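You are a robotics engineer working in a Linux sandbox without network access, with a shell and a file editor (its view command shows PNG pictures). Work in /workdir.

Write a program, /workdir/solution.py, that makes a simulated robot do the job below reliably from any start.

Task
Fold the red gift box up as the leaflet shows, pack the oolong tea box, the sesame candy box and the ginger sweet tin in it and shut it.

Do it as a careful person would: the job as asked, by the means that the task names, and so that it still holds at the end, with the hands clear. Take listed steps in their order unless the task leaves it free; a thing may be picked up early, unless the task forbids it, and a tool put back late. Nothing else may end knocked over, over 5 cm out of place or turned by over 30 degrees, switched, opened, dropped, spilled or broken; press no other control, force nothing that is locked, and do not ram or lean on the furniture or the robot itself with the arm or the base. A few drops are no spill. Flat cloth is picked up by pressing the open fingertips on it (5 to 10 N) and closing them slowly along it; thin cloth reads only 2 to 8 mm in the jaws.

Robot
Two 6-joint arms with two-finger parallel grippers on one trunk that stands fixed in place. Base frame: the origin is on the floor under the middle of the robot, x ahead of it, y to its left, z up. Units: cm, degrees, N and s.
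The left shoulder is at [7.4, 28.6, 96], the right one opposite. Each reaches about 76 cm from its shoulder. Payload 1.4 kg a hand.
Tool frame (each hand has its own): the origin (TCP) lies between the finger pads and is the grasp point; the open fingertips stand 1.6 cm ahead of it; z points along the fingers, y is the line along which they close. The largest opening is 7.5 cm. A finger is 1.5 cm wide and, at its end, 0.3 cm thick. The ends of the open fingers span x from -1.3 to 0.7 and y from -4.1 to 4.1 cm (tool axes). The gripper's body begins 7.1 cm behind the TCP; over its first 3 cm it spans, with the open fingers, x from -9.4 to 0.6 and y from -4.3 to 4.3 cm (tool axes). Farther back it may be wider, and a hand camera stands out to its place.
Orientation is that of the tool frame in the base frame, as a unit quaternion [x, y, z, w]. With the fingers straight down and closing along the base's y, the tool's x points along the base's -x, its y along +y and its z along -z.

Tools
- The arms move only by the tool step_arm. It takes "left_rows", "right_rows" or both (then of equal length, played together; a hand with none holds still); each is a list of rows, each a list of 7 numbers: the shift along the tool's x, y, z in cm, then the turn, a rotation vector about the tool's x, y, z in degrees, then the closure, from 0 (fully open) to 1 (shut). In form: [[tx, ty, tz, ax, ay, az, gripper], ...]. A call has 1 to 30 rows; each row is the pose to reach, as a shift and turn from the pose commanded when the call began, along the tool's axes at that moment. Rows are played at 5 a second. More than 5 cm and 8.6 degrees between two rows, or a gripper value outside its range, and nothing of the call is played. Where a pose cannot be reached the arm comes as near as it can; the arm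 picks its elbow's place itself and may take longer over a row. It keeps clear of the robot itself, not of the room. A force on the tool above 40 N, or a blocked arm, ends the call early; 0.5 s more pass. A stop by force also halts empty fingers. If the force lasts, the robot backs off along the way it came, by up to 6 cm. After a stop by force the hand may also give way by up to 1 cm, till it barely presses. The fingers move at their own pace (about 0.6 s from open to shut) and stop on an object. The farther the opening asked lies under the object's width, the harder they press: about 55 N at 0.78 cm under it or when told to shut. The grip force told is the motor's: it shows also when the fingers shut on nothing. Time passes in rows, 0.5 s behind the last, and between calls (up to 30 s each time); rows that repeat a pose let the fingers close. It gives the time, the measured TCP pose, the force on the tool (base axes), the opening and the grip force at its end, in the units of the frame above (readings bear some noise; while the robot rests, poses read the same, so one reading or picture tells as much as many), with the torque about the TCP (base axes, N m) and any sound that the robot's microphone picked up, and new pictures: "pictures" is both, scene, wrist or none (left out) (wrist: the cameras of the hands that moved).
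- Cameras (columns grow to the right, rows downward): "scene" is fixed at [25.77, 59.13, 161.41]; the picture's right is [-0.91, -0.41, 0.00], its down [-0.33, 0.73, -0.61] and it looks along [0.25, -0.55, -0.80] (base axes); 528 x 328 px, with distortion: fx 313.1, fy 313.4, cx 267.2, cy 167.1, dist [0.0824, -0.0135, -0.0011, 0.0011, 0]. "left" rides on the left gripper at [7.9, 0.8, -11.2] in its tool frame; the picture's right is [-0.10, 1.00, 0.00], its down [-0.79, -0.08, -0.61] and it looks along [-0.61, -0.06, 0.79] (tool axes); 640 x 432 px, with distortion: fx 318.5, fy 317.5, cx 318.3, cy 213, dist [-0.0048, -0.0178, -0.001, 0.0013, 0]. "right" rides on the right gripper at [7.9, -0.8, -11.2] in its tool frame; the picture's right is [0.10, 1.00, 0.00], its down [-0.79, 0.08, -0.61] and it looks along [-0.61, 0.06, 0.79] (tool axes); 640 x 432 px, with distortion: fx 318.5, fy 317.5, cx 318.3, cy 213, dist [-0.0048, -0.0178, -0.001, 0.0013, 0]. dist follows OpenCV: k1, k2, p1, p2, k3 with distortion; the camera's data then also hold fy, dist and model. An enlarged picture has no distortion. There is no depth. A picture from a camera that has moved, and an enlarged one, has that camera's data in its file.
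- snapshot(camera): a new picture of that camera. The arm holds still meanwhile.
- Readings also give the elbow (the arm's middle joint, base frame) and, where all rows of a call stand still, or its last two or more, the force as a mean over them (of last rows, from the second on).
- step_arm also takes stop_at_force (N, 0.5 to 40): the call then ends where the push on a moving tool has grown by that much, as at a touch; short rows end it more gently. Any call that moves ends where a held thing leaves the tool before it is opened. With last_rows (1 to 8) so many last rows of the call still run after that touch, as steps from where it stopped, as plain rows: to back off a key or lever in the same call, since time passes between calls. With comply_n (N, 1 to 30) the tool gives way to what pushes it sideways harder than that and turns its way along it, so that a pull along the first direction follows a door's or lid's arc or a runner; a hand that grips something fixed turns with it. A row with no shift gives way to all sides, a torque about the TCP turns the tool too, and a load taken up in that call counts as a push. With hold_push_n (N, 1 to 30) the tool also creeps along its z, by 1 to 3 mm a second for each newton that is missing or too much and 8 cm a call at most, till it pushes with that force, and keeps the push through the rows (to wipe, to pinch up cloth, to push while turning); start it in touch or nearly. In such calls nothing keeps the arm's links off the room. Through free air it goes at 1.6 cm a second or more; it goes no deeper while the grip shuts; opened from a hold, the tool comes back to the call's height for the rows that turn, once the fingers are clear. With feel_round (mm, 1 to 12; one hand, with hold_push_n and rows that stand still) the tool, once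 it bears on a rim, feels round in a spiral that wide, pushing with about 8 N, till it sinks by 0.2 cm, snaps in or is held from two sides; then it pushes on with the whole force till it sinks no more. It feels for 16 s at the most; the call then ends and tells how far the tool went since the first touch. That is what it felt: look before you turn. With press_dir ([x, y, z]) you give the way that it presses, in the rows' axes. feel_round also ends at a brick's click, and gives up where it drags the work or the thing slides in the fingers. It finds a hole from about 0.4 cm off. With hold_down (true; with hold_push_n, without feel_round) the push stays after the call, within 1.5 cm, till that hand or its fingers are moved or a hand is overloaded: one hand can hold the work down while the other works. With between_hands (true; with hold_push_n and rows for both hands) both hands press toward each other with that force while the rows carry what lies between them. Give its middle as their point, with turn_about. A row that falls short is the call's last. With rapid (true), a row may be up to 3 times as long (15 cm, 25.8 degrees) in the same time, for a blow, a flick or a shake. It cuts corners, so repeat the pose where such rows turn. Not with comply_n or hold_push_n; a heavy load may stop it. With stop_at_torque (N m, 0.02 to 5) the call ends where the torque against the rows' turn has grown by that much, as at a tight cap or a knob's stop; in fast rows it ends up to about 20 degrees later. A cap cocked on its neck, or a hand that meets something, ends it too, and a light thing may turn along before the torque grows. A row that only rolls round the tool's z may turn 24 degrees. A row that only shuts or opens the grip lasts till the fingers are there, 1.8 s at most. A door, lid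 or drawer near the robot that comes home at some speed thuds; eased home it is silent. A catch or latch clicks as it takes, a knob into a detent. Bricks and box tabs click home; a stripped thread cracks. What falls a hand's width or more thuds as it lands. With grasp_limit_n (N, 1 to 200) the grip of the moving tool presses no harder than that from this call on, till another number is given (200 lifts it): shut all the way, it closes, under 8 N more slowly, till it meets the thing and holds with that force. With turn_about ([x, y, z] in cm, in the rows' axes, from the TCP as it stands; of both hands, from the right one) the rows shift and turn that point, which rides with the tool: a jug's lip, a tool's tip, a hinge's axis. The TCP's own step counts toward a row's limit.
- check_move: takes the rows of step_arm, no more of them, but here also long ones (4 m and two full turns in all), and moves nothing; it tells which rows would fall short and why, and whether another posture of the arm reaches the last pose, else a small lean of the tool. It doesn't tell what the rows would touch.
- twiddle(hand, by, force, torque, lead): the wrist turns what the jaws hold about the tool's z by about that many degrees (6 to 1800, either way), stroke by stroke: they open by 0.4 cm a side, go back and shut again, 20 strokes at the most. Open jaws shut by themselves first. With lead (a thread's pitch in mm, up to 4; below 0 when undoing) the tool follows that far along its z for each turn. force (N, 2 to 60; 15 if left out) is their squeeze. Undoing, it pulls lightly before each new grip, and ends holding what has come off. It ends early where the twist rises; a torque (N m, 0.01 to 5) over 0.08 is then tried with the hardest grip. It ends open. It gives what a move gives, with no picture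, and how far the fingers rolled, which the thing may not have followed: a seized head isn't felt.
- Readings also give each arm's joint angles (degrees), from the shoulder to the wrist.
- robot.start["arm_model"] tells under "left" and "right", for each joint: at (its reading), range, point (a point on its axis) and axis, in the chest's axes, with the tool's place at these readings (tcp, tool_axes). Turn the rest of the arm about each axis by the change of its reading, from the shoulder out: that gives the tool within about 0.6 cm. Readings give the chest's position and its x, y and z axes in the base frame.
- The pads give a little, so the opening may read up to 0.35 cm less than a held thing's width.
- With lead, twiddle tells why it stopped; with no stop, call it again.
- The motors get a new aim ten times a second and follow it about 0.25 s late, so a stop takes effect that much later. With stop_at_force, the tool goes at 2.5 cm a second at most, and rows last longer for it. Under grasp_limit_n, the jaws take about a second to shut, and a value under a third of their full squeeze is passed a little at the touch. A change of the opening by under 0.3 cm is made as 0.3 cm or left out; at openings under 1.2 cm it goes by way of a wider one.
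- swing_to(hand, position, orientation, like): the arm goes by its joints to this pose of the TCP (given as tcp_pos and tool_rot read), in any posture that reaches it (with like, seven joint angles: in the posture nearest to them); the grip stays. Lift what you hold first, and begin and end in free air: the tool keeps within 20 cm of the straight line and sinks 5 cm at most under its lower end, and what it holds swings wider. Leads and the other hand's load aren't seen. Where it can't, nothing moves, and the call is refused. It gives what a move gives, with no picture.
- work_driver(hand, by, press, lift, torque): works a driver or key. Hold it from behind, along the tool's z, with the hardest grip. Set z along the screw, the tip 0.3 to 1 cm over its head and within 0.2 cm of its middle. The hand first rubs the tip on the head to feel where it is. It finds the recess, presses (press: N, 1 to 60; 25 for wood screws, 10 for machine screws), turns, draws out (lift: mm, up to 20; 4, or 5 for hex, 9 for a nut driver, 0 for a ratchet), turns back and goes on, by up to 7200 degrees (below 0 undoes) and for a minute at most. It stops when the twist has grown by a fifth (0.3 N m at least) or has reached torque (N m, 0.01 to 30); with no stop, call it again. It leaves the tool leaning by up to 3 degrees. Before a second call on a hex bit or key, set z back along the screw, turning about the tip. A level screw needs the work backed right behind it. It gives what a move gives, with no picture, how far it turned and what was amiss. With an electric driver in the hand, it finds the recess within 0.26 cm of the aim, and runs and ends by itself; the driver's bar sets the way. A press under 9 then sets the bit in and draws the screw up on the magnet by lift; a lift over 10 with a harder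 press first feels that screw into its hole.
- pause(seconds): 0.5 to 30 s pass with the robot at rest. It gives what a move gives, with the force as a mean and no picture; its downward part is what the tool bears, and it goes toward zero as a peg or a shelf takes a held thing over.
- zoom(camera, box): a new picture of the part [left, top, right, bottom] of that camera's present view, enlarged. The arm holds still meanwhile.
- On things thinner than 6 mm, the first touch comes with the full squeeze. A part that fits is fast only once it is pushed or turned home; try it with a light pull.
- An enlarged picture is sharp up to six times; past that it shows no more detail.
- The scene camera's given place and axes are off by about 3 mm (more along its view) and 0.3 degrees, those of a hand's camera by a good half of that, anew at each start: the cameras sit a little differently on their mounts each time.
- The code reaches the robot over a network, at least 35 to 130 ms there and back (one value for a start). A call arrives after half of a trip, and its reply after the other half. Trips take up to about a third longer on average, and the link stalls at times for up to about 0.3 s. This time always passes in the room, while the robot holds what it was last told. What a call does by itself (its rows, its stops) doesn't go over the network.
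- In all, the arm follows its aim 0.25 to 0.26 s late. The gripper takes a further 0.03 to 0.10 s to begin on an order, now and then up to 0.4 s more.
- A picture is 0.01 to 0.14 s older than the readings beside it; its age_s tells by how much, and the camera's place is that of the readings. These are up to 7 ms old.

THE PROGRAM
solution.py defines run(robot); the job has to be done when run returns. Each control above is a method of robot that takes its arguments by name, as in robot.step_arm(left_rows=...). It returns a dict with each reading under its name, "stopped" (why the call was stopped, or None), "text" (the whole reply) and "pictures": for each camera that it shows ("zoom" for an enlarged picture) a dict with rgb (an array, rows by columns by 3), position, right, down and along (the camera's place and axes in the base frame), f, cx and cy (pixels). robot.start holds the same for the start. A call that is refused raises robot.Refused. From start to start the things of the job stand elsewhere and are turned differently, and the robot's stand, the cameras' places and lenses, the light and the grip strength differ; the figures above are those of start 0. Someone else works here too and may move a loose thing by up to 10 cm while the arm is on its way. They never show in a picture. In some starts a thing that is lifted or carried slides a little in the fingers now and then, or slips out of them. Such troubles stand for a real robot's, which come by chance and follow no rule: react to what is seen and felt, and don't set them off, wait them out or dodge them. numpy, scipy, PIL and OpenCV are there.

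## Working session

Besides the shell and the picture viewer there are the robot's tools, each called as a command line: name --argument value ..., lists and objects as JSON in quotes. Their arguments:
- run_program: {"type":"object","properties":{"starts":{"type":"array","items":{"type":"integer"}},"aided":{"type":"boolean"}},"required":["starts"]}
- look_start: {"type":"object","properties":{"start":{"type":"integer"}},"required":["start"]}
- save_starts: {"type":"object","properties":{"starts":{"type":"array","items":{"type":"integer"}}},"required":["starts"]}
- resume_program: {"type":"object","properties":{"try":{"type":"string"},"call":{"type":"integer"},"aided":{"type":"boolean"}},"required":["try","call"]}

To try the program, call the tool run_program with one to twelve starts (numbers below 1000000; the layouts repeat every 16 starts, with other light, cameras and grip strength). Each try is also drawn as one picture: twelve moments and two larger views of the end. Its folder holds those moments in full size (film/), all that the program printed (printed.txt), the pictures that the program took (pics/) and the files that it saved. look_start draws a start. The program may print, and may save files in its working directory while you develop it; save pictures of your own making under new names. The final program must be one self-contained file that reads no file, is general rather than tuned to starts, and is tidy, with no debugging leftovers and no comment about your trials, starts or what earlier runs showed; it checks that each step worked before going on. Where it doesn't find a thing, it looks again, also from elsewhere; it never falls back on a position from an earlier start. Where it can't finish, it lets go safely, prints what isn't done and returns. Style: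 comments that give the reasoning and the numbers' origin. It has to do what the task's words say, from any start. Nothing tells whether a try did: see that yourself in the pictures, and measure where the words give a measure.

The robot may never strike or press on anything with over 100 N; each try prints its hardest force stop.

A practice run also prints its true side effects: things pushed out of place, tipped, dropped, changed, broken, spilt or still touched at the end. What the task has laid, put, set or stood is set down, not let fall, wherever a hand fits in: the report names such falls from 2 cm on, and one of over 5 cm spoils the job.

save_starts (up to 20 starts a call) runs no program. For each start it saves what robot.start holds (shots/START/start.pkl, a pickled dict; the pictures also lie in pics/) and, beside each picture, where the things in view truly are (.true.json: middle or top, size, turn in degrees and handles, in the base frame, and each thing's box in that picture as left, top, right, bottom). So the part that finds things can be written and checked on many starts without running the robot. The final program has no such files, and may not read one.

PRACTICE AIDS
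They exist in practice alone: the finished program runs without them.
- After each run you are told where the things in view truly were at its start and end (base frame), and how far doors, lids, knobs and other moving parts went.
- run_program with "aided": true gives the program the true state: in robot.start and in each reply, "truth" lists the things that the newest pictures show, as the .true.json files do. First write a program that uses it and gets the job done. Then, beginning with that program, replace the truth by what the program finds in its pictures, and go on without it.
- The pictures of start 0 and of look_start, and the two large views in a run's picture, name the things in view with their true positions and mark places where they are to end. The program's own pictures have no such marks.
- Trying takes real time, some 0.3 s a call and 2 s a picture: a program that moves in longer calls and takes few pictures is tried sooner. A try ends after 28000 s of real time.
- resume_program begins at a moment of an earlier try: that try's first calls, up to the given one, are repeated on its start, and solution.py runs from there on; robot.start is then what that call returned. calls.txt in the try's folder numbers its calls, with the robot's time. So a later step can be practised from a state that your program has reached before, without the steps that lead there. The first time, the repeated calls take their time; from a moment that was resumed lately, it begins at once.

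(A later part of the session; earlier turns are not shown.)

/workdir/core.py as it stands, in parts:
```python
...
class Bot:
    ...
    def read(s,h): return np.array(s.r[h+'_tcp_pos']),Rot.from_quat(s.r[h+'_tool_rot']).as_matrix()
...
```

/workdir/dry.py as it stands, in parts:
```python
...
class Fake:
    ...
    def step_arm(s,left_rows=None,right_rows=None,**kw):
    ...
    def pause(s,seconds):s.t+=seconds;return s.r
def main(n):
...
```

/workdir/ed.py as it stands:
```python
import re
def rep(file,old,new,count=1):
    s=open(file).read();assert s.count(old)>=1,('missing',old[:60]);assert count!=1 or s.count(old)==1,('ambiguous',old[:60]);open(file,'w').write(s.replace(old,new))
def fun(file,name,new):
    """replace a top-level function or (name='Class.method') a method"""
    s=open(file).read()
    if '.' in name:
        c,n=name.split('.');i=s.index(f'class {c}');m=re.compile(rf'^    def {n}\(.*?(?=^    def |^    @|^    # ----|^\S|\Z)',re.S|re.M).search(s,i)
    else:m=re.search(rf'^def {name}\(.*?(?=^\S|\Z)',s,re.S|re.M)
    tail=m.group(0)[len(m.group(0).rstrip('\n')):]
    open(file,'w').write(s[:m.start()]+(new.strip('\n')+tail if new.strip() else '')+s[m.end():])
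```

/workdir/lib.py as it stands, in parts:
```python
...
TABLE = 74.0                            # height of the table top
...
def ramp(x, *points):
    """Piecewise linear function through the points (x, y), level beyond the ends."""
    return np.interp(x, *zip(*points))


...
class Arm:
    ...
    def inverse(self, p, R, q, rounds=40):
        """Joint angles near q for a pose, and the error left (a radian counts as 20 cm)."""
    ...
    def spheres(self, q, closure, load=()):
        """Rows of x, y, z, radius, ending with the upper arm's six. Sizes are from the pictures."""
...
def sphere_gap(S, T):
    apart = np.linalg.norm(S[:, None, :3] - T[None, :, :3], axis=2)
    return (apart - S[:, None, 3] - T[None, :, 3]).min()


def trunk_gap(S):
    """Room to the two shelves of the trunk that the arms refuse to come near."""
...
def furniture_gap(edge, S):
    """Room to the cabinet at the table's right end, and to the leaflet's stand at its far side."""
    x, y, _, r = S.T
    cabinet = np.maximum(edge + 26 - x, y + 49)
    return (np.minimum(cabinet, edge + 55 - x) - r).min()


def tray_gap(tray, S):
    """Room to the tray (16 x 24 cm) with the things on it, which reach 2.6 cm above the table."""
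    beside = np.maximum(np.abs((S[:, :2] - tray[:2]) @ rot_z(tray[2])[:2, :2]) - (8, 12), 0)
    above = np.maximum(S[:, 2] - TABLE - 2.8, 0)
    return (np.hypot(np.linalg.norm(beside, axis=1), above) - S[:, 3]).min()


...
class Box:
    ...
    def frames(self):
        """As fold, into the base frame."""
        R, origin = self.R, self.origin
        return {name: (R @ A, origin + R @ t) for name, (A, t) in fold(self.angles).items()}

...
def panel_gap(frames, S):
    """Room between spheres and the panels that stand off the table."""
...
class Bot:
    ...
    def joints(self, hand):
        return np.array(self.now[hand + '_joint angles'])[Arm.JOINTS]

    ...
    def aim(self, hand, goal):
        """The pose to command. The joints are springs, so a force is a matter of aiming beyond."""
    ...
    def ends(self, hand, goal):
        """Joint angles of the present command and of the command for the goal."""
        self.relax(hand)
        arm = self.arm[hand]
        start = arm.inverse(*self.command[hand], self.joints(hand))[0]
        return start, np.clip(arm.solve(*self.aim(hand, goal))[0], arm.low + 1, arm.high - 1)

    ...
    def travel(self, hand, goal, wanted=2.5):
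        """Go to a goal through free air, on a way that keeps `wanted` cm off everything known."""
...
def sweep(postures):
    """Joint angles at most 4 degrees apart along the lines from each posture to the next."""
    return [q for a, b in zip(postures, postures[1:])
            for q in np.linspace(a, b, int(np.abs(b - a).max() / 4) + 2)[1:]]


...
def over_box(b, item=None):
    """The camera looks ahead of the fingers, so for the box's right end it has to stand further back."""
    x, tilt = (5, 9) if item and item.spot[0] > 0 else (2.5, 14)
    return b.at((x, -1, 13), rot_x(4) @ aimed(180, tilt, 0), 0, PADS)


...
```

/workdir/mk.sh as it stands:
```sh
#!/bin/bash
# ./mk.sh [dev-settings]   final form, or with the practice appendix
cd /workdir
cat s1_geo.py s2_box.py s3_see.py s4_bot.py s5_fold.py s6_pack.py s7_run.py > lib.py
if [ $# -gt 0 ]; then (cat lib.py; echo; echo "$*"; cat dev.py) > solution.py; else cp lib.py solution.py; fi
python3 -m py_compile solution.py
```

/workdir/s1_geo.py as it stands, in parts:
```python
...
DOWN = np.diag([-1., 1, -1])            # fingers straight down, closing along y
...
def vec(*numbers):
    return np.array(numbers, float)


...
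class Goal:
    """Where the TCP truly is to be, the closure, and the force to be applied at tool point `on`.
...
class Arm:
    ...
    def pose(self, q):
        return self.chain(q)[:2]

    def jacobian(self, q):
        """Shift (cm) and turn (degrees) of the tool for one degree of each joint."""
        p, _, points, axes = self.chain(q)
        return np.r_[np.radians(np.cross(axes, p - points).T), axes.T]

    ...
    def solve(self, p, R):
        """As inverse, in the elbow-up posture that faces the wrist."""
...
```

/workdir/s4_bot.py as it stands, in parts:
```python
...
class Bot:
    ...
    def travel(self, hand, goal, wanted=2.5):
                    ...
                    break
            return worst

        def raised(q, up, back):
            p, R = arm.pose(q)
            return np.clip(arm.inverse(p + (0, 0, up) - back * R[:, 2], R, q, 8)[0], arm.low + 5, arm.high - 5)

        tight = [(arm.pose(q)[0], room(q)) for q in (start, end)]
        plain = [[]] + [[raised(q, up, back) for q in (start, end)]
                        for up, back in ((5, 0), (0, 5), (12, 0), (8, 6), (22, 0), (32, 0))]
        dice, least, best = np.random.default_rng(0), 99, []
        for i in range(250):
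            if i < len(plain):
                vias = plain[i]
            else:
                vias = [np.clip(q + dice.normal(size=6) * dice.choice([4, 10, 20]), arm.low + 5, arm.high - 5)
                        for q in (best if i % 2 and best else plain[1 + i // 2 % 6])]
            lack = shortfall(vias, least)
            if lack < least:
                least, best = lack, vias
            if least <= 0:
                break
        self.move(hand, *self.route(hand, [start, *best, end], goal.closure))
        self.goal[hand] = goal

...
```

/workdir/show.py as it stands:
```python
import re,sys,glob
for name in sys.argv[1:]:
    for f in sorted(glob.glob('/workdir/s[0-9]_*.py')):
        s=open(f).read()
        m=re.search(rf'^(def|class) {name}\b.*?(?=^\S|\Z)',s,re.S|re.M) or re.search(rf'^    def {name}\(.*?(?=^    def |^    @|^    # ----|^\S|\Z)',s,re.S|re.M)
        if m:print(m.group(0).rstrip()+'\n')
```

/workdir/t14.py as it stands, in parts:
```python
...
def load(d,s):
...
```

```bash
cd /workdir && cat > t29.py <<'EOF'
import glob,re,numpy as np
np.set_printoptions(precision=1,suppress=True)
for d in sorted(glob.glob('runs/08[6-9]_start*')):
    L=open(d+'/log.txt').read().split('\n')
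    last=-9
    for i,l in enumerate(L):
        if 'out of reach' in l and 'right hand' in l:
            print(d[5:],l[:4],l.split()[3],re.search(r'can: (.*)',l).group(1)[:130])
            if any('out of reach' in x for x in L[i+1:i+3]):continue
            out=[]
            for x in L[i+1:i+16]:
                m=re.search(r'go (\w+):\d+ r tip \[(.*?)\] goal \[(.*?)\]',x)
                if m:out.append('%s%s'%(m.group(1)[:4],np.array(m.group(2).split(),float)-np.array(m.group(3).split(),float)))
                if 'stopped' in x:out.append('STOP')
            print('      ',*out[:5])
EOF
python3 t29.py | cut -c1-190
```

```text
086_start78  800 pick:2397 row 10 (row 10: the arm would meet the robot's body; short by 0.8 cm and 1.0 degrees)
       pick[16.2 -5.4  6.6] pick[18.5 -8.2 12.5] pick[18.8 -8.3 12.9] pick[19.4 -9.2 14.7] pick[19.4 -9.2 15.7]
086_start78  802 pick:2403 row 1 (row 1: the arm would meet the robot's body; short by 1.6 cm and 1.0 degrees)
       pick[18.5 -8.2 12.5] pick[18.8 -8.3 12.9] pick[19.4 -9.2 14.7] pick[19.4 -9.2 15.7] pick[17.2 -5.8  7.7]
086_start78  804 pick:2411 row 1 (row 1: the arm would meet the robot's body; short by 1.2 cm and 1.0 degrees)
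086_start78  805 pick:2411 row 1 (row 1: the arm would meet the robot's body; short by 1.3 cm and 0.0 degrees)
086_start78  806 pick:2411 row 1 (row 1: the arm would meet the robot's body; short by 1.2 cm and 0.0 degrees)
086_start78  807 pick:2416 row 1 (row 1: the arm would meet the robot's body; short by 2.9 cm and 1.0 degrees)
       pick[17.2 -5.8  7.7] pick[ 0.2 -1.1 -0.6] pick[-0.1 -0.4 -0.2] pick[-0.1 -0.2 -0.2] pick[ 0.1 -0.1  0. ]
086_start79  619 look_in:2448 row 29 (row 29: the arm can't take that pose from this posture; short by 0.5 cm and 1.0 degrees)
086_start79  620 look_in:2448 row 1 (row 1: the arm can't take that pose from this posture; short by 0.4 cm and 2.0 degrees)
       look[ 0.  -0.8 -0.1] find[-0.4 -0.5  0.4] pick[-0.3 -0.5  0.5] pick[0.2 0.  0.3] pick[0.1 0.  0.1]
086_start81  750 pick:2397 row 10 (row 10: the arm can't take that pose from this posture; short by 1.1 cm and 1.0 degrees)
       pick[ 1.6 -0.8  0.3] pick[-0.3 -0.4  0.1] pick[ 0.  -0.1  0. ] pick[ 0.1 -0.1  0.1] pick[-0.1  0.2  0.4]
086_start81  793 set_down:2430 row 14 (row 14: joint 4 at its end (1 is at the shoulder); short by 1.7 cm and 1.0 degrees)
       set_[ 1.3 -0.8 -0.2] set_[-0.2 -0.5  0.1] set_[ 0.  -0.4 -0.1] set_[-0.3  0.   0.8] set_[-0.5 -0.2  2.4]
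086_start81  806 look_in:2448 row 6 (row 6: the arm can't take that pose from this posture; short by 2.7 cm and 7.0 degrees)
       look[  0.1 -11.2   7.6] pick[ 2.6 -0.3 -0.1] pick[0.7 0.3 0.3] pick[0.3 0.  0. ] pick[ 0.2  0.  -0.1]
086_start82  286 fold_back:1696 row 7 (row 7: the arm can't take that pose from this posture; short by 0.9 cm and 0.0 degrees)
       fold[5.4 9.  0.7] set_[-1.1  0.1 -1.9] set_[-0.2  0.4 -1.4] set_[ 1.7 -1.   0. ] STOP
086_start87  886 look_in:2448 row 28 (row 28: the arm can't take that pose from this posture; short by 1.6 cm and 2.0 degrees)
       look[-0.6  0.6  0.6] find[-0.6  1.1  0.3] pick[-0.3  1.3  0.6] pick[0.  0.2 0.1] pick[-0.2  0.2  0.2]
087_start90  737 pick:2433 row 2 (row 2: the arm would meet the robot's body; short by 0.5 cm and 1.0 degrees)
       pick[ 0.5 -2.3  3.2] pick[ 0.8 -2.3  3.5] pick[ 1.4 -3.1  5.3] pick[ 1.4 -3.2  6.3] pick[-0.9  0.  -1.7]
087_start90  739 pick:2441 row 1 (row 1: the arm would meet the robot's body; short by 1.2 cm and 2.0 degrees)
087_start90  740 pick:2441 row 1 (row 1: the arm would meet the robot's body; short by 1.1 cm and 2.0 degrees)
087_start90  741 pick:2441 row 1 (row 1: the arm would meet the robot's body; short by 1.1 cm and 2.0 degrees)
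087_start90  742 pick:2446 row 1 (row 1: the arm would meet the robot's body; short by 2.4 cm and 2.0 degrees)
       pick[-0.9  0.  -1.7] pick[-0.3 -0.1 -0.1] pick[ 0.3 -2.   3.1] pick[ 0.3 -2.   3.3] pick[ 0.9 -2.9  5.1]
087_start90  747 pick:2433 row 2 (row 2: the arm would meet the robot's body; short by 1.8 cm and 2.0 degrees)
       pick[ 0.3 -2.   3.1] pick[ 0.3 -2.   3.3] pick[ 0.9 -2.9  5.1] pick[ 0.9 -2.9  6.1] pick[-1.4  0.4 -1.9]
087_start90  749 pick:2441 row 1 (row 1: the arm would meet the robot's body; short by 1.1 cm and 2.0 degrees)
087_start90  750 pick:2441 row 1 (row 1: the arm would meet the robot's body; short by 1.2 cm and 1.0 degrees)
087_start90  751 pick:2441 row 1 (row 1: the arm would meet the robot's body; short by 1.1 cm and 1.0 degrees)
087_start90  752 pick:2446 row 1 (row 1: the arm would meet the robot's body; short by 2.3 cm and 1.0 degrees)
       pick[-1.4  0.4 -1.9] pick[-0.2  0.   0. ] pick[ 0.4 -1.6  2.7] pick[ 0.5 -1.7  2.9] pick[ 1.1 -2.5  4.7]
087_start90  757 pick:2433 row 2 (row 2: the arm would meet the robot's body; short by 1.4 cm and 1.0 degrees)
       pick[ 0.4 -1.6  2.7] pick[ 0.5 -1.7  2.9] pick[ 1.1 -2.5  4.7] pick[ 1.1 -2.5  5.7] pick[-1.3  0.6 -2.3]
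087_start90  759 pick:2441 row 1 (row 1: the arm would meet the robot's body; short by 1.2 cm and 2.0 degrees)
087_start90  760 pick:2441 row 1 (row 1: the arm would meet the robot's body; short by 1.1 cm and 2.0 degrees)
087_start90  761 pick:2441 row 1 (row 1: the arm would meet the robot's body; short by 1.2 cm and 2.0 degrees)
087_start90  762 pick:2446 row 1 (row 1: the arm would meet the robot's body; short by 2.2 cm and 1.0 degrees)
       pick[-1.3  0.6 -2.3] pick[-0.4  0.1  0.2] pick[ 0.3 -1.7  2.7] pick[ 0.5 -1.8  3.1] pick[ 1.1 -2.6  4.9]
087_start90  767 pick:2433 row 2 (row 2: the arm would meet the robot's body; short by 1.5 cm and 1.0 degrees)
       pick[ 0.3 -1.7  2.7] pick[ 0.5 -1.8  3.1] pick[ 1.1 -2.6  4.9] pick[ 1.1 -2.6  5.9] pick[-1.3  0.6 -2.1]
087_start90  769 pick:2441 row 1 (row 1: the arm would meet the robot's body; short by 1.0 cm and 1.0 degrees)
087_start90  770 pick:2441 row 1 (row 1: the arm would meet the robot's body; short by 1.2 cm and 1.0 degrees)
087_start90  771 pick:2441 row 1 (row 1: the arm would meet the robot's body; short by 1.1 cm and 1.0 degrees)
087_start90  772 pick:2446 row 1 (row 1: the arm would meet the robot's body; short by 2.2 cm and 1.0 degrees)
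       pick[-1.3  0.6 -2.1] pick[-0.3 -0.1  0.1] pick[ 0.4 -1.9  2.8] pick[ 0.5 -2.   3.3] pick[ 1.1 -2.9  5.1]
087_start90  777 pick:2433 row 2 (row 2: the arm would meet the robot's body; short by 1.4 cm and 1.0 degrees)
       pick[ 0.4 -1.9  2.8] pick[ 0.5 -2.   3.3] pick[ 1.1 -2.9  5.1] pick[ 1.1 -2.9  6.1] pick[-1.2  0.3 -1.9]
087_start90  779 pick:2441 row 1 (row 1: the arm would meet the robot's body; short by 1.1 cm and 2.0 degrees)
087_start90  780 pick:2441 row 1 (row 1: the arm would meet the robot's body; short by 1.2 cm and 1.0 degrees)
087_start90  781 pick:2441 row 1 (row 1: the arm would meet the robot's body; short by 1.1 cm and 1.0 degrees)
087_start90  782 pick:2446 row 1 (row 1: the arm would meet the robot's body; short by 2.3 cm and 1.0 degrees)
       pick[-1.2  0.3 -1.9] pick[-0.4  0.   0.1] pick[ 0.3 -1.6  2.8] pick[ 0.4 -1.8  3.4] pick[ 1.  -2.7  5.2]
087_start90  787 pick:2433 row 2 (row 2: the arm would meet the robot's body; short by 1.4 cm and 1.0 degrees)
       pick[ 0.3 -1.6  2.8] pick[ 0.4 -1.8  3.4] pick[ 1.  -2.7  5.2] pick[ 1.  -2.7  6.2] pick[-1.4  0.6 -1.8]
087_start90  789 pick:2441 row 1 (row 1: the arm would meet the robot's body; short by 1.0 cm and 1.0 degrees)
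087_start90  790 pick:2441 row 1 (row 1: the arm would meet the robot's body; short by 1.2 cm and 1.0 degrees)
087_start90  791 pick:2441 row 1 (row 1: the arm would meet the robot's body; short by 1.1 cm and 1.0 degrees)
087_start90  792 pick:2446 row 1 (row 1: the arm would meet the robot's body; short by 2.2 cm and 1.0 degrees)
       pick[-1.4  0.6 -1.8] pick[-0.3 -0.1  0. ] pick[ 0.3 -1.5  2.7] pick[ 0.4 -1.8  3.3] pick[ 1.1 -2.7  5.1]
087_start90  797 pick:2433 row 2 (row 2: the arm would meet the robot's body; short by 1.3 cm and 1.0 degrees)
       pick[ 0.3 -1.5  2.7] pick[ 0.4 -1.8  3.3] pick[ 1.1 -2.7  5.1] pick[ 1.1 -2.6  6.1] pick[-1.3  0.5 -1.9]
087_start90  799 pick:2441 row 1 (row 1: the arm would meet the robot's body; short by 1.0 cm and 1.0 degrees)
087_start90  800 pick:2441 row 1 (row 1: the arm would meet the robot's body; short by 1.1 cm and 1.0 degrees)
087_start90  801 pick:2441 row 1 (row 1: the arm would meet the robot's body; short by 1.0 cm and 1.0 degrees)
087_start90  802 pick:2446 row 1 (row 1: the arm would meet the robot's body; short by 2.3 cm and 1.0 degrees)
       pick[-1.3  0.5 -1.9] hand[-0.1  0.  -0.1] hand[-0.1  0.  -0.1] hand[-0.1  0.6 -1.8] hand[-0.3  0.2  0.4]
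087_start90  805 hands_off:2586 row 6 (row 6: the arm would meet the robot's body; short by 1.6 cm and 0.0 degrees)
       hand[-0.1  0.6 -1.8] hand[-0.3  0.2  0.4]
088_start103  765 look_in:2539 row 28 (row 28: the arm can't take that pose from this posture; short by 1.2 cm and 2.0 degrees)
       look[-0.5  0.9  0.7] find[-0.5  0.9  0.3] pick[-0.3  1.2  0.6] pick[-0.5  0.2  0.6] pick[-0.1  0.1  0.2]
088_start105  732 look_in:2539 row 29 (row 29: the arm can't take that pose from this posture; short by 0.8 cm and 1.0 degrees)
       look[ 0.4 -0.1  0.5] pick[ 1.1 -0.4  0.3] pick[ 0.6 -0.4  0.3] pick[0.  0.3 0.4] pick[0.  0.2 0.1]
088_start106  709 look_in:2539 row 1 (row 1: the arm can't take that pose from this posture; short by 1.4 cm and 3.0 degrees)
       look[-0.5  0.6  0.7] pick[ 27.3 -19.4  38. ] find[0.  0.3 0.2] find[ 0.1  0.2 -0.1] find[-0.3  0.5  0.1]
088_start106  718 pick:2471 row 2 (row 2: the arm can't take that pose from this posture; short by 0.4 cm and 1.0 degrees)
       pick[ 27.3 -19.4  38. ] find[0.  0.3 0.2] find[ 0.1  0.2 -0.1] find[-0.3  0.5  0.1] find[0.2 0.5 0.1]
089_start118  627 look_in:2559 row 29 (row 29: the arm can't take that pose from this posture; short by 0.6 cm and 1.0 degrees)
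       look[-1.  -0.4  0.9] pick[-0.3 -0.1  1.1] pick[-0.2  0.6  0.8] pick[-0.1  0.  -0.1] pick[ 0.2 -0.1  0. ]
089_start118  646 set_down:2532 row 5 (row 5: the arm would meet the robot's body; short by 2.3 cm and 1.0 degrees) | the right forearm leant on something, up to 
089_start118  647 set_down:2532 row 10 (row 10: the arm can't take that pose from this posture; short by 0.8 cm and 1.0 degrees) | the right forearm leant on some
       set_[-4.8 -6.2 18.4] set_[-0.2 -0.2 -0.1] set_[ 0.1  0.3 -0.5] set_[-0.2  0.1  0.4] set_[-0.3  0.   0.4]
089_start118  670 pick:2491 row 14 (row 14: the arm can't take that pose from this posture; short by 0.8 cm and 2.0 degrees)
       pick[-3.8 12.6 13.4] find[-0.2  0.1 -0.5] find[0.  0.1 0. ] find[-0.1 -0.3 -0.1] find[0.6 0.2 0. ]
089_start122  651 look_in:2559 row 29 (row 29: joint 4 at its end (1 is at the shoulder); short by 1.9 cm and 3.0 degrees)
       look[ 0.5 -4.6 -1.1] pick[ 1.2 -4.5 -2.2] pick[ 0.9 -4.3 -1.7] pick[ 1.2 -5.  -1.7] pick[ 2.  -3.8 -1.5]
089_start127  669 look_in:2559 row 1 (row 1: joint 4 at its end (1 is at the shoulder); short by 1.8 cm and 3.0 degrees)
089_start127  670 look_in:2559 row 1 (row 1: joint 4 at its end (1 is at the shoulder); short by 4.6 cm and 6.0 degrees)
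       look[33.6 -9.4 51.8] pick[0.3 0.  1. ] pick[0.5 0.7 0.7] pick[0.1 0.5 0.4] pick[0.2 0.  0.1]
```

```bash
cd /workdir && sed -n '/^class Arm/,/^def sphere_gap/p' s1_geo.py; python3 show.py sweep over_box trunk_gap; grep -n swing_to s?_*.py; cat > t30.py <<'EOF'
from t14 import *
for st,place in((122,(39.6,12,-120.8)),(127,None),(118,None)):
    b=load('runs/089_start%d'%st,9)
    if place:b.box.place=vec(*place)
    a=b.arm['right'];g=Goal((32,-30,96),DOWN);b.command['right']=b.aim('right',g)
    b.now['right_joint angles']=list(np.insert(a.solve(g.p,g.R)[0],2,0))
    def mv(h,*G,**k):pass
    b.move=mv
    def route(h,P,c):
        print(st,*P,sep='\n   ');S=sweep(P);print('   n',len(S))
        for q in S[::4]:
            J=a.jacobian(q)*vec(1,1,1,.35,.35,.35)[:,None];print('      ',q,a.pose(q)[0],'%.3f'%np.linalg.svd(J)[1][-1])
        return []
    b.route=route
    b.travel('right',over_box(b))
EOF
python3 t30.py
```

```text
class Arm:
    """Kinematics from robot.start['arm_model'], and the arm's shape as a set of spheres."""
    JOINTS = [0, 1, 3, 4, 5, 6]         # the third reading belongs to no joint
    WRIST = vec(-4.4, 0, -16.6)         # where the last two axes cross, in the tool frame

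    def __init__(self, model, chest, hand):
        self.hand = hand
        self.zero = np.array(model['at'])[self.JOINTS]
        self.low, self.high = np.array(model['range'])[self.JOINTS].T
        self.points = np.array(model['point'])[self.JOINTS] + chest
        self.axes = np.array(model['axis'])[self.JOINTS]
        self.tcp = np.array(model['tcp']) + chest
        self.tool = Rotation.from_matrix(np.array(model['tool_axes']).T).as_matrix()

    def chain(self, q):
        """TCP position and orientation, and a point and the direction of each joint's axis."""
        R, t, points, axes = np.eye(3), np.zeros(3), [], []
        for point, axis, angle in zip(self.points, self.axes, q - self.zero):
            points.append(R @ point + t)
            axes.append(R @ axis)
            turn = rot(axis, angle)
            R, t = R @ turn, t + R @ (point - turn @ point)
        return R @ self.tcp + t, R @ self.tool, np.array(points), np.array(axes)

    def pose(self, q):
        return self.chain(q)[:2]

    def jacobian(self, q):
        """Shift (cm) and turn (degrees) of the tool for one degree of each joint."""
        p, _, points, axes = self.chain(q)
        return np.r_[np.radians(np.cross(axes, p - points).T), axes.T]

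    def inverse(self, p, R, q, rounds=40):
        """Joint angles near q for a pose, and the error left (a radian counts as 20 cm)."""
        for _ in range(rounds):
            p1, R1, points, axes = self.chain(q)
            error = np.r_[p - p1, 20 * Rotation.from_matrix(R @ R1.T).as_rotvec()]
            if np.abs(error).max() < .01:
                break
            J = np.r_[np.cross(axes, p1 - points).T, 20 * axes.T]
            step = np.degrees(J.T @ np.linalg.solve(J @ J.T + np.eye(6), error))
            q = np.clip(q + step * min(1, 25 / np.abs(step).max()), self.low, self.high)
        return q, np.linalg.norm(error)

    def solve(self, p, R):
        """As inverse, in the elbow-up posture that faces the wrist."""
        x, y, _ = p + R @ self.WRIST - self.points[0]
        heading = np.degrees(np.arctan2(y, x)) * self.axes[0][2]
        tried = []
        for roll in (0, 80, -80):
            tried.append(self.inverse(p, R, vec(heading, 30, 80, 50, 90, roll), 25))
            if tried[-1][1] < .03:
                break
        return min(tried, key=lambda t: t[1])

    def slack(self, q):
        """Degrees left to the nearest joint limit; an elbow under 14 is too straight to push."""
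        return min(np.minimum(q - self.low, self.high - q).min(), q[2] - 14)

    def spheres(self, q, closure, load=()):
        """Rows of x, y, z, radius, ending with the upper arm's six. Sizes are from the pictures."""
        p, R, points, axes = self.chain(q)
        half = JAWS / 2 * (1 - closure)
        a_finger = [(.1, .2, 1.2, .45), (-.2, .4, 0, .8), (0, .7, -1.8, 1), (-2, .5, -1.8, 1),
                    (0, 1.1, -4, 1.2), (-2.5, 1, -4, 1.2), (-5.3, 1, -4.2, 1.2),
                    (-8.2, 1, -4.9, 1.1), (-8.2, 1, -7, 1.1), (0, 1, -6, 1.1)]
        hand = [(x, k * (half + y), z, r) for k in (1, -1) for x, y, z, r in a_finger]
        hand += [(x, y, -6.8, 1.5) for x in (-8, -4.2, -.3) for y in (-2.8, 0, 2.8)]    # palm
        hand += [(-4.4, 0, z, 3) for z in (-10, -13, -16, -18.5)]                       # motors
        hand += [(x, -END[self.hand] * x / 10, -12.4, r)                                # camera
                 for x, r in ((8, 1.8), (5, .7), (3, .7), (1, .7))]
        hand = np.array(hand + list(load))
        wrist = p + R @ self.WRIST
        out = axes[4] * np.sign((points[4] - wrist) @ axes[4])
        up = np.cross(axes[3], points[3] - points[2])
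        up *= np.sign(up[2]) / np.linalg.norm(up)
        links = [[*wrist + out * k, 3.1] for k in (5.5, 7.8)]
        links += [[*points[3] + axes[3] * k, 3.2] for k in (-1.5, 1.5)]
        links += [[*points[2] + (points[3] - points[2]) * t + 4 * (1 - t) * up, 3.3]
                  for t in np.linspace(0, .85, 7)]
        links += [[*points[1] + (points[2] - points[1]) * t, 3.5] for t in np.linspace(.3, 1, 6)]
        return np.r_[np.c_[hand[:, :3] @ R.T + p, hand[:, 3]], links]


def sphere_gap(S, T):
def sweep(postures):
    """Joint angles at most 4 degrees apart along the lines from each posture to the next."""
    return [q for a, b in zip(postures, postures[1:])
            for q in np.linspace(a, b, int(np.abs(b - a).max() / 4) + 2)[1:]]

def over_box(b, item=None):
    """The camera looks ahead of the fingers, so for the box's right end it has to stand further back."""
    x, tilt = (5, 9) if item and item.spot[0] > 0 else (2.5, 14)
    return b.at((x, -1, 13), rot_x(4) @ aimed(180, tilt, 0), 0, PADS)

def trunk_gap(S):
    """Room to the two shelves of the trunk that the arms refuse to come near."""
    x, y, z, r = S[:-6].T
    gaps = []
    for front, bottom, top, half in ((20.1, 86.8, 88.7, 45.5), (24.6, 82.8, 85.3, 48.4)):
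        apart = [np.maximum(x - front, 0), np.maximum(top - z, z - bottom), np.maximum(abs(y) - half, 0)]
        gaps.append((np.linalg.norm(apart, axis=0) - r).min())
    return min(gaps)

122
   [  0.5   7.3 101.7  71.8  90.5  -1.5]
   [ -7.3 -28.9  45.8  83.   25.2  12.4]
   [69.  40.1 24.8 83.  81.1 26. ]
   [53.2 56.8 42.6 66.7 92.5 -9.2]
   n 46
       [ 0.   5.2 98.4 72.5 86.7 -0.7] [ 32.9 -29.   98.1] 0.165
       [-1.8 -3.4 85.3 75.1 71.3  2.6] [ 35.  -25.4 108.8] 0.138
       [ -3.6 -11.9  72.1  77.7  55.9   5.9] [ 32.2 -21.9 120.7] 0.107
       [ -5.5 -20.4  59.   80.4  40.5   9.1] [ 24.  -18.6 131.3] 0.072
       [ -7.3 -28.9  45.8  83.   25.2  12.4] [ 11.3 -15.1 137.7] 0.020
       [  7.9 -15.1  41.6  83.   36.4  15.1] [ 18.6 -14.  136.6] 0.047
       [23.2 -1.3 37.4 83.  47.5 17.9] [ 24.5  -8.8 132.9] 0.045
       [38.5 12.5 33.2 83.  58.7 20.6] [ 27.   -0.6 127. ] 0.039
       [53.8 26.3 29.  83.  69.9 23.3] [ 25.1   8.5 119.1] 0.031
       [69.  40.1 24.8 83.  81.1 26. ] [ 18.9  16.3 110. ] 0.023
       [62.  47.5 32.7 75.8 86.2 10.4] [ 28.   15.4 100.3] 0.038
       [54.9 55.  40.6 68.5 91.3 -5.2] [35.9 11.3 90.4] 0.053
127
   [  0.2   8.3 101.   71.   92.3  -0.6]
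   [ -7.6 -28.1  45.6  83.   27.   13.3]
   [69.2 40.3 24.8 83.  82.8 27.5]
   [53.3 57.8 40.9 66.7 94.2 -7.6]
   n 46
       [-0.3  6.2 97.7 71.8 88.5  0.2] [ 33.5 -29.7  97.9] 0.163
       [-2.1 -2.4 84.7 74.6 73.1  3.5] [ 35.6 -26.  108.5] 0.137
       [ -3.9 -10.9  71.7  77.4  57.7   6.7] [ 32.9 -22.5 120.4] 0.108
       [ -5.8 -19.5  58.6  80.2  42.4  10. ] [ 24.8 -19.  131.1] 0.074
       [ -7.6 -28.1  45.6  83.   27.   13.3] [ 12.3 -15.4 137.7] 0.014
       [  7.7 -14.4  41.4  83.   38.1  16.2] [ 19.5 -14.2 136.4] 0.048
       [23.1 -0.7 37.3 83.  49.3 19. ] [ 25.2  -8.8 132.6] 0.045
       [38.5 12.9 33.1 83.  60.5 21.9] [ 27.5  -0.6 126.6] 0.039
       [53.8 26.6 28.9 83.  71.6 24.7] [ 25.5   8.5 118.8] 0.031
       [69.2 40.3 24.8 83.  82.8 27.5] [ 19.2  16.3 109.8] 0.023
       [62.2 48.  31.9 75.7 87.9 11.9] [ 28.3  15.5 100.2] 0.037
       [55.1 55.8 39.1 68.5 92.9 -3.7] [36.3 11.5 90.5] 0.050
118
   [-0.7  9.  99.9 72.8 89.3  1.1]
   [ -8.5 -26.7  42.7  83.   24.   15. ]
   [67.2 40.4 24.8 83.  79.3 29.1]
   [51.3 58.1 40.8 68.5 90.7 -6.1]
   n 45
       [-1.2  6.9 96.5 73.4 85.4  1.9] [ 33.3 -29.1  98.2] 0.163
       [-3.  -1.5 83.  75.8 70.1  5.2] [ 35.7 -25.5 109.1] 0.134
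       [-4.9 -9.9 69.6 78.2 54.7  8.5] [ 32.9 -22.1 121.4] 0.103
       [ -6.7 -18.3  56.1  80.6  39.3  11.7] [ 24.5 -18.7 132.1] 0.069
       [ -8.5 -26.7  42.7  83.   24.   15. ] [ 11.7 -15.  138.6] 0.015
       [  7.4 -12.6  38.9  83.   35.6  18. ] [ 19.4 -13.8 137.2] 0.043
       [23.4  1.5 35.1 83.  47.3 21. ] [ 25.5  -8.  132.9] 0.041
       [39.3 15.7 31.4 83.  58.9 23.9] [ 27.6   0.8 126.1] 0.035
       [55.2 29.8 27.6 83.  70.6 26.9] [ 24.9  10.2 117.4] 0.028
       [65.4 42.3 26.5 81.4 80.6 25.2] [ 22.1  16.2 107.6] 0.026
       [58.4 50.2 33.7 74.9 85.7  9.6] [30.8 14.2 97.6] 0.040
       [51.3 58.1 40.8 68.5 90.7 -6.1] [38.1  9.  87.8] 0.053
```

```bash
cd /workdir && cat > t31.py <<'EOF'
from t14 import *
b=load('runs/089_start122',9);b.box.place=vec(39.6,12,-120.8)
hand='right';arm=b.arm[hand];g=Goal((32,-30,96),DOWN);b.command['right']=b.aim('right',g)
b.now['right_joint angles']=list(np.insert(arm.solve(g.p,g.R)[0],2,0))
goal=over_box(b);frames=b.box.frames();start,end=b.ends(hand,goal)
other=b.arm['left'].spheres(b.joints('left'),0)
def raised(q, up, back):
    p, R = arm.pose(q)
    return np.clip(arm.inverse(p + (0, 0, up) - back * R[:, 2], R, q, 8)[0], arm.low + 5, arm.high - 5)
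def terms(q):
    S=arm.spheres(q,0)
    return [panel_gap(frames,S),sphere_gap(S,other)-.5,trunk_gap(S)+1.5,(S[:,2]-S[:,3]).min()-TABLE-.3,q[2]/6-1.5,tray_gap(b.tray,S),furniture_gap(b.edge,S)]
print(np.array(terms(start)),np.array(terms(end)),b.box.angles)
for up,back in ((0,0),(5, 0), (0, 5), (12, 0), (8, 6), (22, 0), (32, 0)):
    P=[start,raised(start,up,back),raised(end,up,back),end];T=np.array([terms(q) for q in sweep(P)])
    print(up,back,T.min(0),T.argmin(0),len(T),P[2],arm.pose(P[2])[0])
EOF
python3 t31.py
```

```text
[ 9.  53.3 14.8 19.9 15.4 17.4 13. ] [ 2.7 12.4 11.3 11.8  5.6 23.4 25.9] {'front wall': 90, 'back wall': 90, 'lid': np.float64(-21.270143866686052), 'tuck flap': np.float64(58.64694633764851), 'left back ear': np.float64(90.0), 'left front ear': np.float64(90.0024718489266), 'left outer wall': 90, 'left wall top': np.float64(89.71113540104184), 'left inner wall': np.float64(89.94388677395382), 'left lid wing': 0.0, 'right back ear': np.float64(88.04230683016904), 'right front ear': np.float64(89.79819248150166), 'right outer wall': 90, 'right wall top': np.float64(89.0775364292276), 'right inner wall': np.float64(89.81253126689298), 'right lid wing': 0.0}
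0 0 [-1.6 12.4 11.3 11.8  5.6 15.4 13. ] [13 15 15 15 15  9  0] 17 [53.2 56.8 42.6 66.7 92.5 -9.2] [37.6  9.8 88. ]
5 0 [-0.9 11.4 11.3 11.8  0.8 19.1 13. ] [20 23 30 30 22  0  2] 31 [53.2 65.6 13.8 83.  92.5 -9.2] [38.4 10.9 93.1]
0 5 [-0.8 12.4 11.3 11.8  4.4 19.1 13. ] [14 19 19 19 16  0  0] 20 [53.4 54.6 35.6 76.  92.6 -8.9] [36.7  9.  92.9]
12 0 [-0.2 11.  11.3 11.8 -0.3 18.6 13. ] [23 28 33 33 24  0  0] 34 [53.2 64.4  7.  83.  92.5 -9.3] [39.3 12.  97.4]
8 6 [ 1.8 11.1 11.3 11.8 -0.3 18.5 13. ] [32 32 36 36 27  0  0] 37 [53.5 61.8  7.  83.  92.6 -9. ] [39.  12.1 99.7]
22 0 [ 1.7 11.3 11.3 11.8 -0.3 18.5 13. ] [43 43 46 46 37  0  0] 47 [53.2 58.2  7.  83.  92.6 -9.4] [ 39.   11.7 102.9]
32 0 [ 1.7 11.4 11.3 11.8 -0.3 18.5 13. ] [43 43 46 46 23  0  0] 47 [53.2 55.5  7.  83.  92.6 -9.5] [ 38.8  11.4 105.3]
```

```bash
cd /workdir && cat dry.py; nproc
```

```text
"""kinematics-only dry run of lib.py: python3 dry.py STARTS"""
import json,pickle,sys,time
import lib
from lib import *
np.set_printoptions(precision=1,suppress=True,linewidth=200)
class Fake:
    class Refused(Exception):pass
    def __init__(s,n):
        s.start=pickle.load(open(f'/workdir/shots/{n}/start.pkl','rb'));T=s.T={}
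        for c in('scene','left','right'):
            for t in json.load(open(f'/workdir/shots/{n}/pics/000_{c}.true.json'))['things']:T[t['name']]=t
        s.r=dict(s.start);s.n=s.rows=s.pics=s.t=0;s.told={};s.q={h:np.array(s.r[h+'_joint angles'])[Arm.JOINTS] for h in END};s.g=dict.fromkeys(END,0);s.w=.2
    def step_arm(s,left_rows=None,right_rows=None,**kw):
        b=s.b;rows={h:x for h,x in(('left',left_rows),('right',right_rows)) if x};cmd=dict(b.command);w=np.zeros(6)+99;s.n+=1;F=b.box.frames() if b.box else {}
        n=len(list(rows.values())[0]);assert n<=30;s.t+=n/5+.6
        for i in range(n):
            for h in rows:
                r=np.array(rows[h][i]);p,R=b.command[h];new=(p+R@r[:3],R@from_vector(r[3:6]))
                assert np.linalg.norm(new[0]-cmd[h][0])<5 and np.linalg.norm(to_vector(new[1].T@cmd[h][1]))<8.6
                cmd[h]=new;s.g[h]=r[6];s.q[h]=b.arm[h].inverse(*new,s.q[h])[0]
            if i%2 and i<n-1:continue
            S={h:b.arm[h].spheres(s.q[h],s.g[h]) for h in END}
            for h in rows:
                a=b.arm[h];free=b.goal[h].raw
                w=np.minimum(w,[s.q[h][2]-14,np.minimum(s.q[h]-a.low,a.high-s.q[h]).min()-3,sphere_gap(S['left'],S['right'])-1,trunk_gap(S[h])-.3,
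                   panel_gap(F,S[h])+.3 if free else 9,tray_gap(b.tray,S[h][np.r_[4:10,14:len(S[h])]] if s.packing else S[h])+1.5*s.packing if b.tray is not None else 9])
        if w.min()<0:
            f=sys._getframe(1)
            while f.f_code.co_name in('go','move','park','track','travel','play','approach'):f=f.f_back
            k=f'{f.f_code.co_name}:{f.f_lineno}'+''.join(h[0] for h in rows);s.told[k]=np.minimum(s.told.get(k,99),w)
        s.r=dict(s.r,text='click',stopped=None)
        for h in END:
            p,R=cmd[h];q=s.q[h];g=b.goal.get(h)
            if g is not None and g.force is not None:p,R=g.p,g.R;q=b.arm[h].inverse(p,R,q)[0]
            s.r.update({h+'_tcp_pos':list(p),h+'_tool_rot':list(Rotation.from_matrix(R).as_quat()),h+'_joint angles':list(np.insert(q,2,0)),h+'_gripper_force':0,h+'_width':max(s.w,7.5*(1-s.g[h]))})
        return s.r
    def pause(s,seconds):s.t+=seconds;return s.r
def main(n):
    F=Fake(n);b=F.b=Bot(F);t=F.T['red gift box'];tr=F.T.get('gift tray') or F.T['sesame candy box'];F.packing=0
    def survey(b):b.park('left','right');b.box=Box([*t['centre'][:2],t['yaw']]);b.tray=vec(*tr['centre'][:2],tr['yaw']);b.edge=[21.5,16.5,21.5,20.5,22.5,22.5,21.5,22.5,16.5,21.5,17.5,27.5,31.5,21.5,17.5,21.5][n]
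    def see(*hands,guess=(),moved=1):
        F.pics+=1+len(hands)
        for k,(a,_) in dict(guess).items():b.box.angles[k]={140:150,141:150,143:150,145:150,120:134}.get(a,a)
        if 'left back ear' in guess and b.angle('back wall')>140:b.box.angles.update({h+' back ear':-63 for h in END})
        if 'tuck flap' in guess and guess['tuck flap'][0]==58:b.box.angles['lid']=-11
    def look(h):F.pics+=1
    def tracks(b,goal,slips):
        T=_t(b,goal,slips);F.next=T[2];return T
    def fb(b):b.box.place=F.next;F.drags+=1;F.pics+=4;return True
    def fi(b,it):x=F.T[it.name];it.place=vec(*x['centre'][:2],74.4,x['yaw']);F.w=it.size[1];F.packing=1;return True
    F.drags=0;lib.survey=survey;b.see=see;b.look=look;lib.drag_tracks=tracks;lib.find_blank=fb;lib.find_item=fi;lib.fit_item=lambda *a,**k:True;b.view=lambda c:0
    b.learn=lambda *a:0;out=[];bp=b.best_place;b.best_place=lambda *a:out.append(bp(*a)) or out[-1];plans=[];lib.plan_grasp=lambda *a:plans.append(_pg(*a)) or plans[-1];t0=time.process_time()
    for what,step,*a in job():
        if step is check_packing:continue
        if step is fold_wing:F.w=.2;F.packing=0
        try:step(b,*a)
        except Stuck as e:print('STUCK',what,e);break
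    print(n,'calls',F.n,'pics',F.pics,'t %.0f'%F.t,'cpu %.0f'%(time.process_time()-t0),'drags',F.drags,*out,[tuple(int(x) for x in (*p[0],p[1])) for p in plans])
    print('   ','; '.join(k+' '+' '.join('%s%.1f'%(nm,x) for nm,x in zip(('elbow','limit','arms','trunk','panel','tray'),w) if x<0) for k,w in F.told.items()))
_t=drag_tracks;_pg=plan_grasp
for n in sys.argv[1:]:main(int(n))
2
```

```bash
cd /workdir && python3 - <<'EOF'
from ed import *
rep('dry.py',"F.drags=0;lib.survey","""_r=b.route
    def route(hand,P,c):
        a=b.arm[hand];S=sweep(P);sv=[np.linalg.svd(a.jacobian(q)*vec(1,1,1,.35,.35,.35)[:,None])[1][-1] for q in S];z=[a.pose(q)[0][2] for q in S]
        f=sys._getframe(1);L=f.f_locals;i=L.get('i');least=L.get('least',0)
        while f.f_code.co_name in('park','travel','approach'):f=f.f_back
        if 'R' in sys.argv and (min(sv)<.035 or least>.3 or max(z)>max(z[0],z[-1])+16):print('    route',f.f_code.co_name,hand[0],'i',i,'lack %.1f sv %.3f (%.3f %.3f) z %.0f n %d'%(least,min(sv),sv[0],sv[-1],max(z),len(S)))
        return _r(hand,P,c)
    b.route=route
    F.drags=0;lib.survey""")
rep('dry.py',"for n in sys.argv[1:]:main(int(n))","for n in sys.argv[1:]:\n    if n!='R':main(int(n))")
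rep('dry.py',"b.box.angles['lid']=-11","b.box.angles['lid']=-21")
EOF
./mk.sh; (python3 dry.py R 6 10 > /tmp/a.txt 2>&1 &  python3 dry.py R 15 3 > /tmp/b.txt 2>&1; wait); cut -c1-150 /tmp/a.txt /tmp/b.txt
```

```text
    route __init__ l i 4 lack 0.0 sv 0.061 (0.158 0.123) z 114 n 39
    route let_go r i 4 lack 0.0 sv 0.076 (0.137 0.170) z 113 n 35
    route pick r i 31 lack 0.0 sv 0.025 (0.038 0.055) z 116 n 32
    route set_down r i 49 lack 0.0 sv 0.029 (0.055 0.029) z 129 n 40
    route pick r i 31 lack 0.0 sv 0.025 (0.037 0.060) z 120 n 30
    route set_down r i 49 lack 0.0 sv 0.032 (0.059 0.032) z 141 n 42
    route set_down r i 5 lack 0.0 sv 0.027 (0.134 0.086) z 106 n 33
6 calls 551 pics 153 t 1221 cpu 25 drags 3 [45. 13.  0.] [ 42.5  22.  -89. ] [ 42.8  12.  -89. ] [  41.   12. -122.] [ 42.5  12.  -91. ] [ 42.5  12.  
    __init__:1346l trunk-0.2; __init__:1347l trunk-0.2; carry:1380l trunk-0.1
    route __init__ l i 4 lack 0.0 sv 0.060 (0.159 0.123) z 114 n 40
    route let_go r i 4 lack 0.0 sv 0.075 (0.137 0.170) z 113 n 35
    route pick r i 5 lack 0.0 sv 0.041 (0.041 0.174) z 108 n 34
    route set_down r i 5 lack 0.0 sv 0.028 (0.169 0.028) z 106 n 37
    route look_in r i 0 lack 0.0 sv 0.035 (0.035 0.041) z 88 n 2
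    route set_down r i 5 lack 0.0 sv 0.031 (0.173 0.031) z 106 n 38
    route look_in r i 0 lack 0.0 sv 0.034 (0.034 0.041) z 88 n 3
    route set_down r i 5 lack 0.0 sv 0.027 (0.160 0.086) z 107 n 38
10 calls 546 pics 153 t 1195 cpu 20 drags 3 [45. 13.  0.] [ 42.5  22.  -89. ] [ 42.8  12.  -89. ] [  41.   12. -122.] [ 42.5  12.  -91. ] [ 42.5  12. 
    __init__:1346l trunk-0.2; __init__:1347l trunk-0.2; carry:1380l trunk-0.1; pick:2529r trunk-0.4; pick:2537r trunk-0.8; pick:2548r trunk-0.6
    route __init__ l i 4 lack 0.0 sv 0.061 (0.158 0.130) z 114 n 38
    route let_go r i 4 lack 0.0 sv 0.076 (0.137 0.170) z 113 n 35
    route set_down r i 5 lack 0.0 sv 0.029 (0.134 0.029) z 103 n 30
    route set_down r i 5 lack 0.0 sv 0.032 (0.142 0.032) z 104 n 30
    route pick r i 15 lack 0.0 sv 0.025 (0.041 0.120) z 127 n 46
    route set_down r i 17 lack 0.0 sv 0.023 (0.119 0.086) z 117 n 47
15 calls 527 pics 145 t 1177 cpu 20 drags 1 [45. 17.  0.] [ 42.5  22.  -89. ] [ 42.8  12.  -89. ] [  41.   12. -122.] [ 42.5  12.  -91. ] [ 42.5  12. 
    drag:1316lr trunk-0.3; __init__:1346l trunk-0.2; __init__:1347l trunk-0.2; carry:1380l trunk-0.1
    route __init__ l i 4 lack 0.0 sv 0.060 (0.158 0.127) z 114 n 39
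    route let_go r i 4 lack 0.0 sv 0.075 (0.137 0.170) z 113 n 35
    route pick r i 29 lack 0.0 sv 0.025 (0.040 0.069) z 126 n 42
    route set_down r i 6 lack 0.0 sv 0.026 (0.070 0.029) z 111 n 33
    route pick r i 5 lack 0.0 sv 0.026 (0.041 0.095) z 108 n 36
    route set_down r i 5 lack 0.0 sv 0.031 (0.094 0.031) z 104 n 35
    route look_in r i 0 lack 0.0 sv 0.035 (0.035 0.041) z 88 n 3
    route pick r i 21 lack 0.0 sv 0.025 (0.039 0.151) z 115 n 33
    route set_down r i 5 lack 0.0 sv 0.027 (0.145 0.086) z 106 n 34
3 calls 527 pics 145 t 1176 cpu 21 drags 1 [44. 17.  0.] [ 41.5  26.  -89. ] [ 42.8  12.  -89. ] [  41.   12. -122.] [ 42.5  12.  -91. ] [ 42.5  12.  
    drag:1316lr trunk-0.2; set_backstop:1654r tray-1.5; bend_lid_back:1698r tray-0.6; __init__:1346l trunk-0.0; __init__:1347l trunk-0.0; carry:1380l 
```

```bash
cd /workdir && python3 - <<'EOF'
from ed import *
rep('s4_bot.py',"""        def raised(q, up, back):
            p, R = arm.pose(q)
            return np.clip(arm.inverse(p + (0, 0, up) - back * R[:, 2], R, q, 8)[0], arm.low + 5, arm.high - 5)
""","""        def raised(q, up, back, near=0):
            \"\"\"An arm that is stretched out can only rise by coming `near` cm nearer to its shoulder.\"\"\"
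            p, R = arm.pose(q)
            inward = (arm.points[0] - p) * (1, 1, 0)
            p = p + (0, 0, up) - back * R[:, 2] + ramp(q[2], (65, near), (100, 0)) * inward / np.linalg.norm(inward)
            return np.clip(arm.inverse(p, R, q, 8)[0], arm.low + 5, arm.high - 5)
""")
rep('s4_bot.py',"""        plain = [[]] + [[raised(q, up, back) for q in (start, end)]
                        for up, back in ((5, 0), (0, 5), (12, 0), (8, 6), (22, 0), (32, 0))]
""","""        detours = (5, 0), (0, 5), (12, 0), (8, 6), (5, 3, 8), (10, 3, 13), (16, 3, 16), (22, 0), (32, 0)
        plain = [[]] + [[raised(q, *how) for q in (start, end)] for how in detours]
""")
rep('s4_bot.py',"plain[1 + i // 2 % 6]","plain[1 + i // 2 % len(detours)]")
EOF
./mk.sh; (python3 dry.py R 6 10 > /tmp/a.txt 2>&1 &  python3 dry.py R 15 3 > /tmp/b.txt 2>&1; wait); cut -c1-150 /tmp/a.txt /tmp/b.txt | grep -v "__init__\|let_go"; python3 t30.py | grep -v "^      "
```

```text
    route set_down r i 11 lack 0.0 sv 0.029 (0.059 0.029) z 114 n 45
    route set_down r i 7 lack 0.0 sv 0.032 (0.067 0.032) z 106 n 45
6 calls 547 pics 153 t 1193 cpu 21 drags 3 [45. 13.  0.] [ 42.5  22.  -89. ] [ 42.8  12.  -89. ] [  41.   12. -122.] [ 42.5  12.  -91. ] [ 42.5  12.  
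    route set_down r i 6 lack 0.0 sv 0.028 (0.170 0.028) z 100 n 35
    route look_in r i 0 lack 0.0 sv 0.035 (0.035 0.041) z 88 n 2
    route set_down r i 6 lack 0.0 sv 0.031 (0.174 0.031) z 100 n 34
    route look_in r i 0 lack 0.0 sv 0.034 (0.034 0.041) z 88 n 3
10 calls 545 pics 153 t 1184 cpu 20 drags 3 [45. 13.  0.] [ 42.5  22.  -89. ] [ 42.8  12.  -89. ] [  41.   12. -122.] [ 42.5  12.  -91. ] [ 42.5  12. 
    route set_down r i 7 lack 0.0 sv 0.029 (0.135 0.029) z 106 n 34
    route set_down r i 7 lack 0.0 sv 0.032 (0.142 0.032) z 106 n 35
    route set_down r i 11 lack 0.0 sv 0.086 (0.122 0.086) z 107 n 36
15 calls 525 pics 145 t 1161 cpu 18 drags 1 [45. 17.  0.] [ 42.5  22.  -89. ] [ 42.8  12.  -89. ] [  41.   12. -122.] [ 42.5  12.  -91. ] [ 42.5  12. 
    route set_down r i 7 lack 0.0 sv 0.029 (0.079 0.029) z 106 n 44
    route set_down r i 7 lack 0.0 sv 0.031 (0.101 0.031) z 106 n 43
    route look_in r i 0 lack 0.0 sv 0.035 (0.035 0.041) z 88 n 3
3 calls 525 pics 145 t 1166 cpu 20 drags 1 [44. 17.  0.] [ 41.5  26.  -89. ] [ 42.8  12.  -89. ] [  41.   12. -122.] [ 42.5  12.  -91. ] [ 42.5  12.  
122
   [  0.5   7.3 101.7  71.8  90.5  -1.5]
   [ 0.6  8.6 81.8 83.  90.5 -1.5]
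   [53.7 30.4 70.  65.8 92.6 -8.7]
   [53.2 56.8 42.6 66.7 92.5 -9.2]
   n 26
127
   [  0.2   8.3 101.   71.   92.3  -0.6]
   [ 0.4  9.5 81.3 83.  92.3 -0.4]
   [54.  30.8 69.5 65.1 94.4 -6.9]
   [53.3 57.8 40.9 66.7 94.2 -7.6]
   n 27
118
   [-0.7  9.  99.9 72.8 89.3  1.1]
   [-0.8 10.4 79.7 83.  89.3  1. ]
   [51.5 31.2 69.2 66.9 90.8 -5.9]
   [51.3 58.1 40.8 68.5 90.7 -6.1]
   n 28
```

```bash
cd /workdir && cat > solution.py <<'EOF'
import numpy as np
def run(robot):
    def show(tag,r):
        print(tag,'t %.2f'%r['t'],np.round(r['right_tcp_pos'],1),np.round(r['right_joint angles']),r['stopped'],[l[:200] for l in r['text'].split('\n') if 'reach' in l or 'command' in l])
    show('start',robot.pause(seconds=.5))
    # straight up, fingers down: the wrist's pitch runs out
    up=[[0,0,-3*(i+1),0,0,0,0] for i in range(10)]
    show('up',robot.step_arm(right_rows=up+up[-1:]*3+up[::-1]+[[0,0,0,0,0,0,0]]))
    show('pause',robot.pause(seconds=1))
    show('zero',robot.step_arm(right_rows=[[0,0,0,0,0,0,0]]*2))
    show('down3',robot.step_arm(right_rows=[[0,0,3,0,0,0,0]]*2))
    show('up',robot.step_arm(right_rows=[[0,0,-3*(i+1),0,0,0,0] for i in range(14)]))
    show('pause',robot.pause(seconds=1))
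    show('down3',robot.step_arm(right_rows=[[0,0,3,0,0,0,0]]*2))
    show('down3',robot.step_arm(right_rows=[[0,0,3,0,0,0,0]]*2))
EOF
```

```text
(no output)
```

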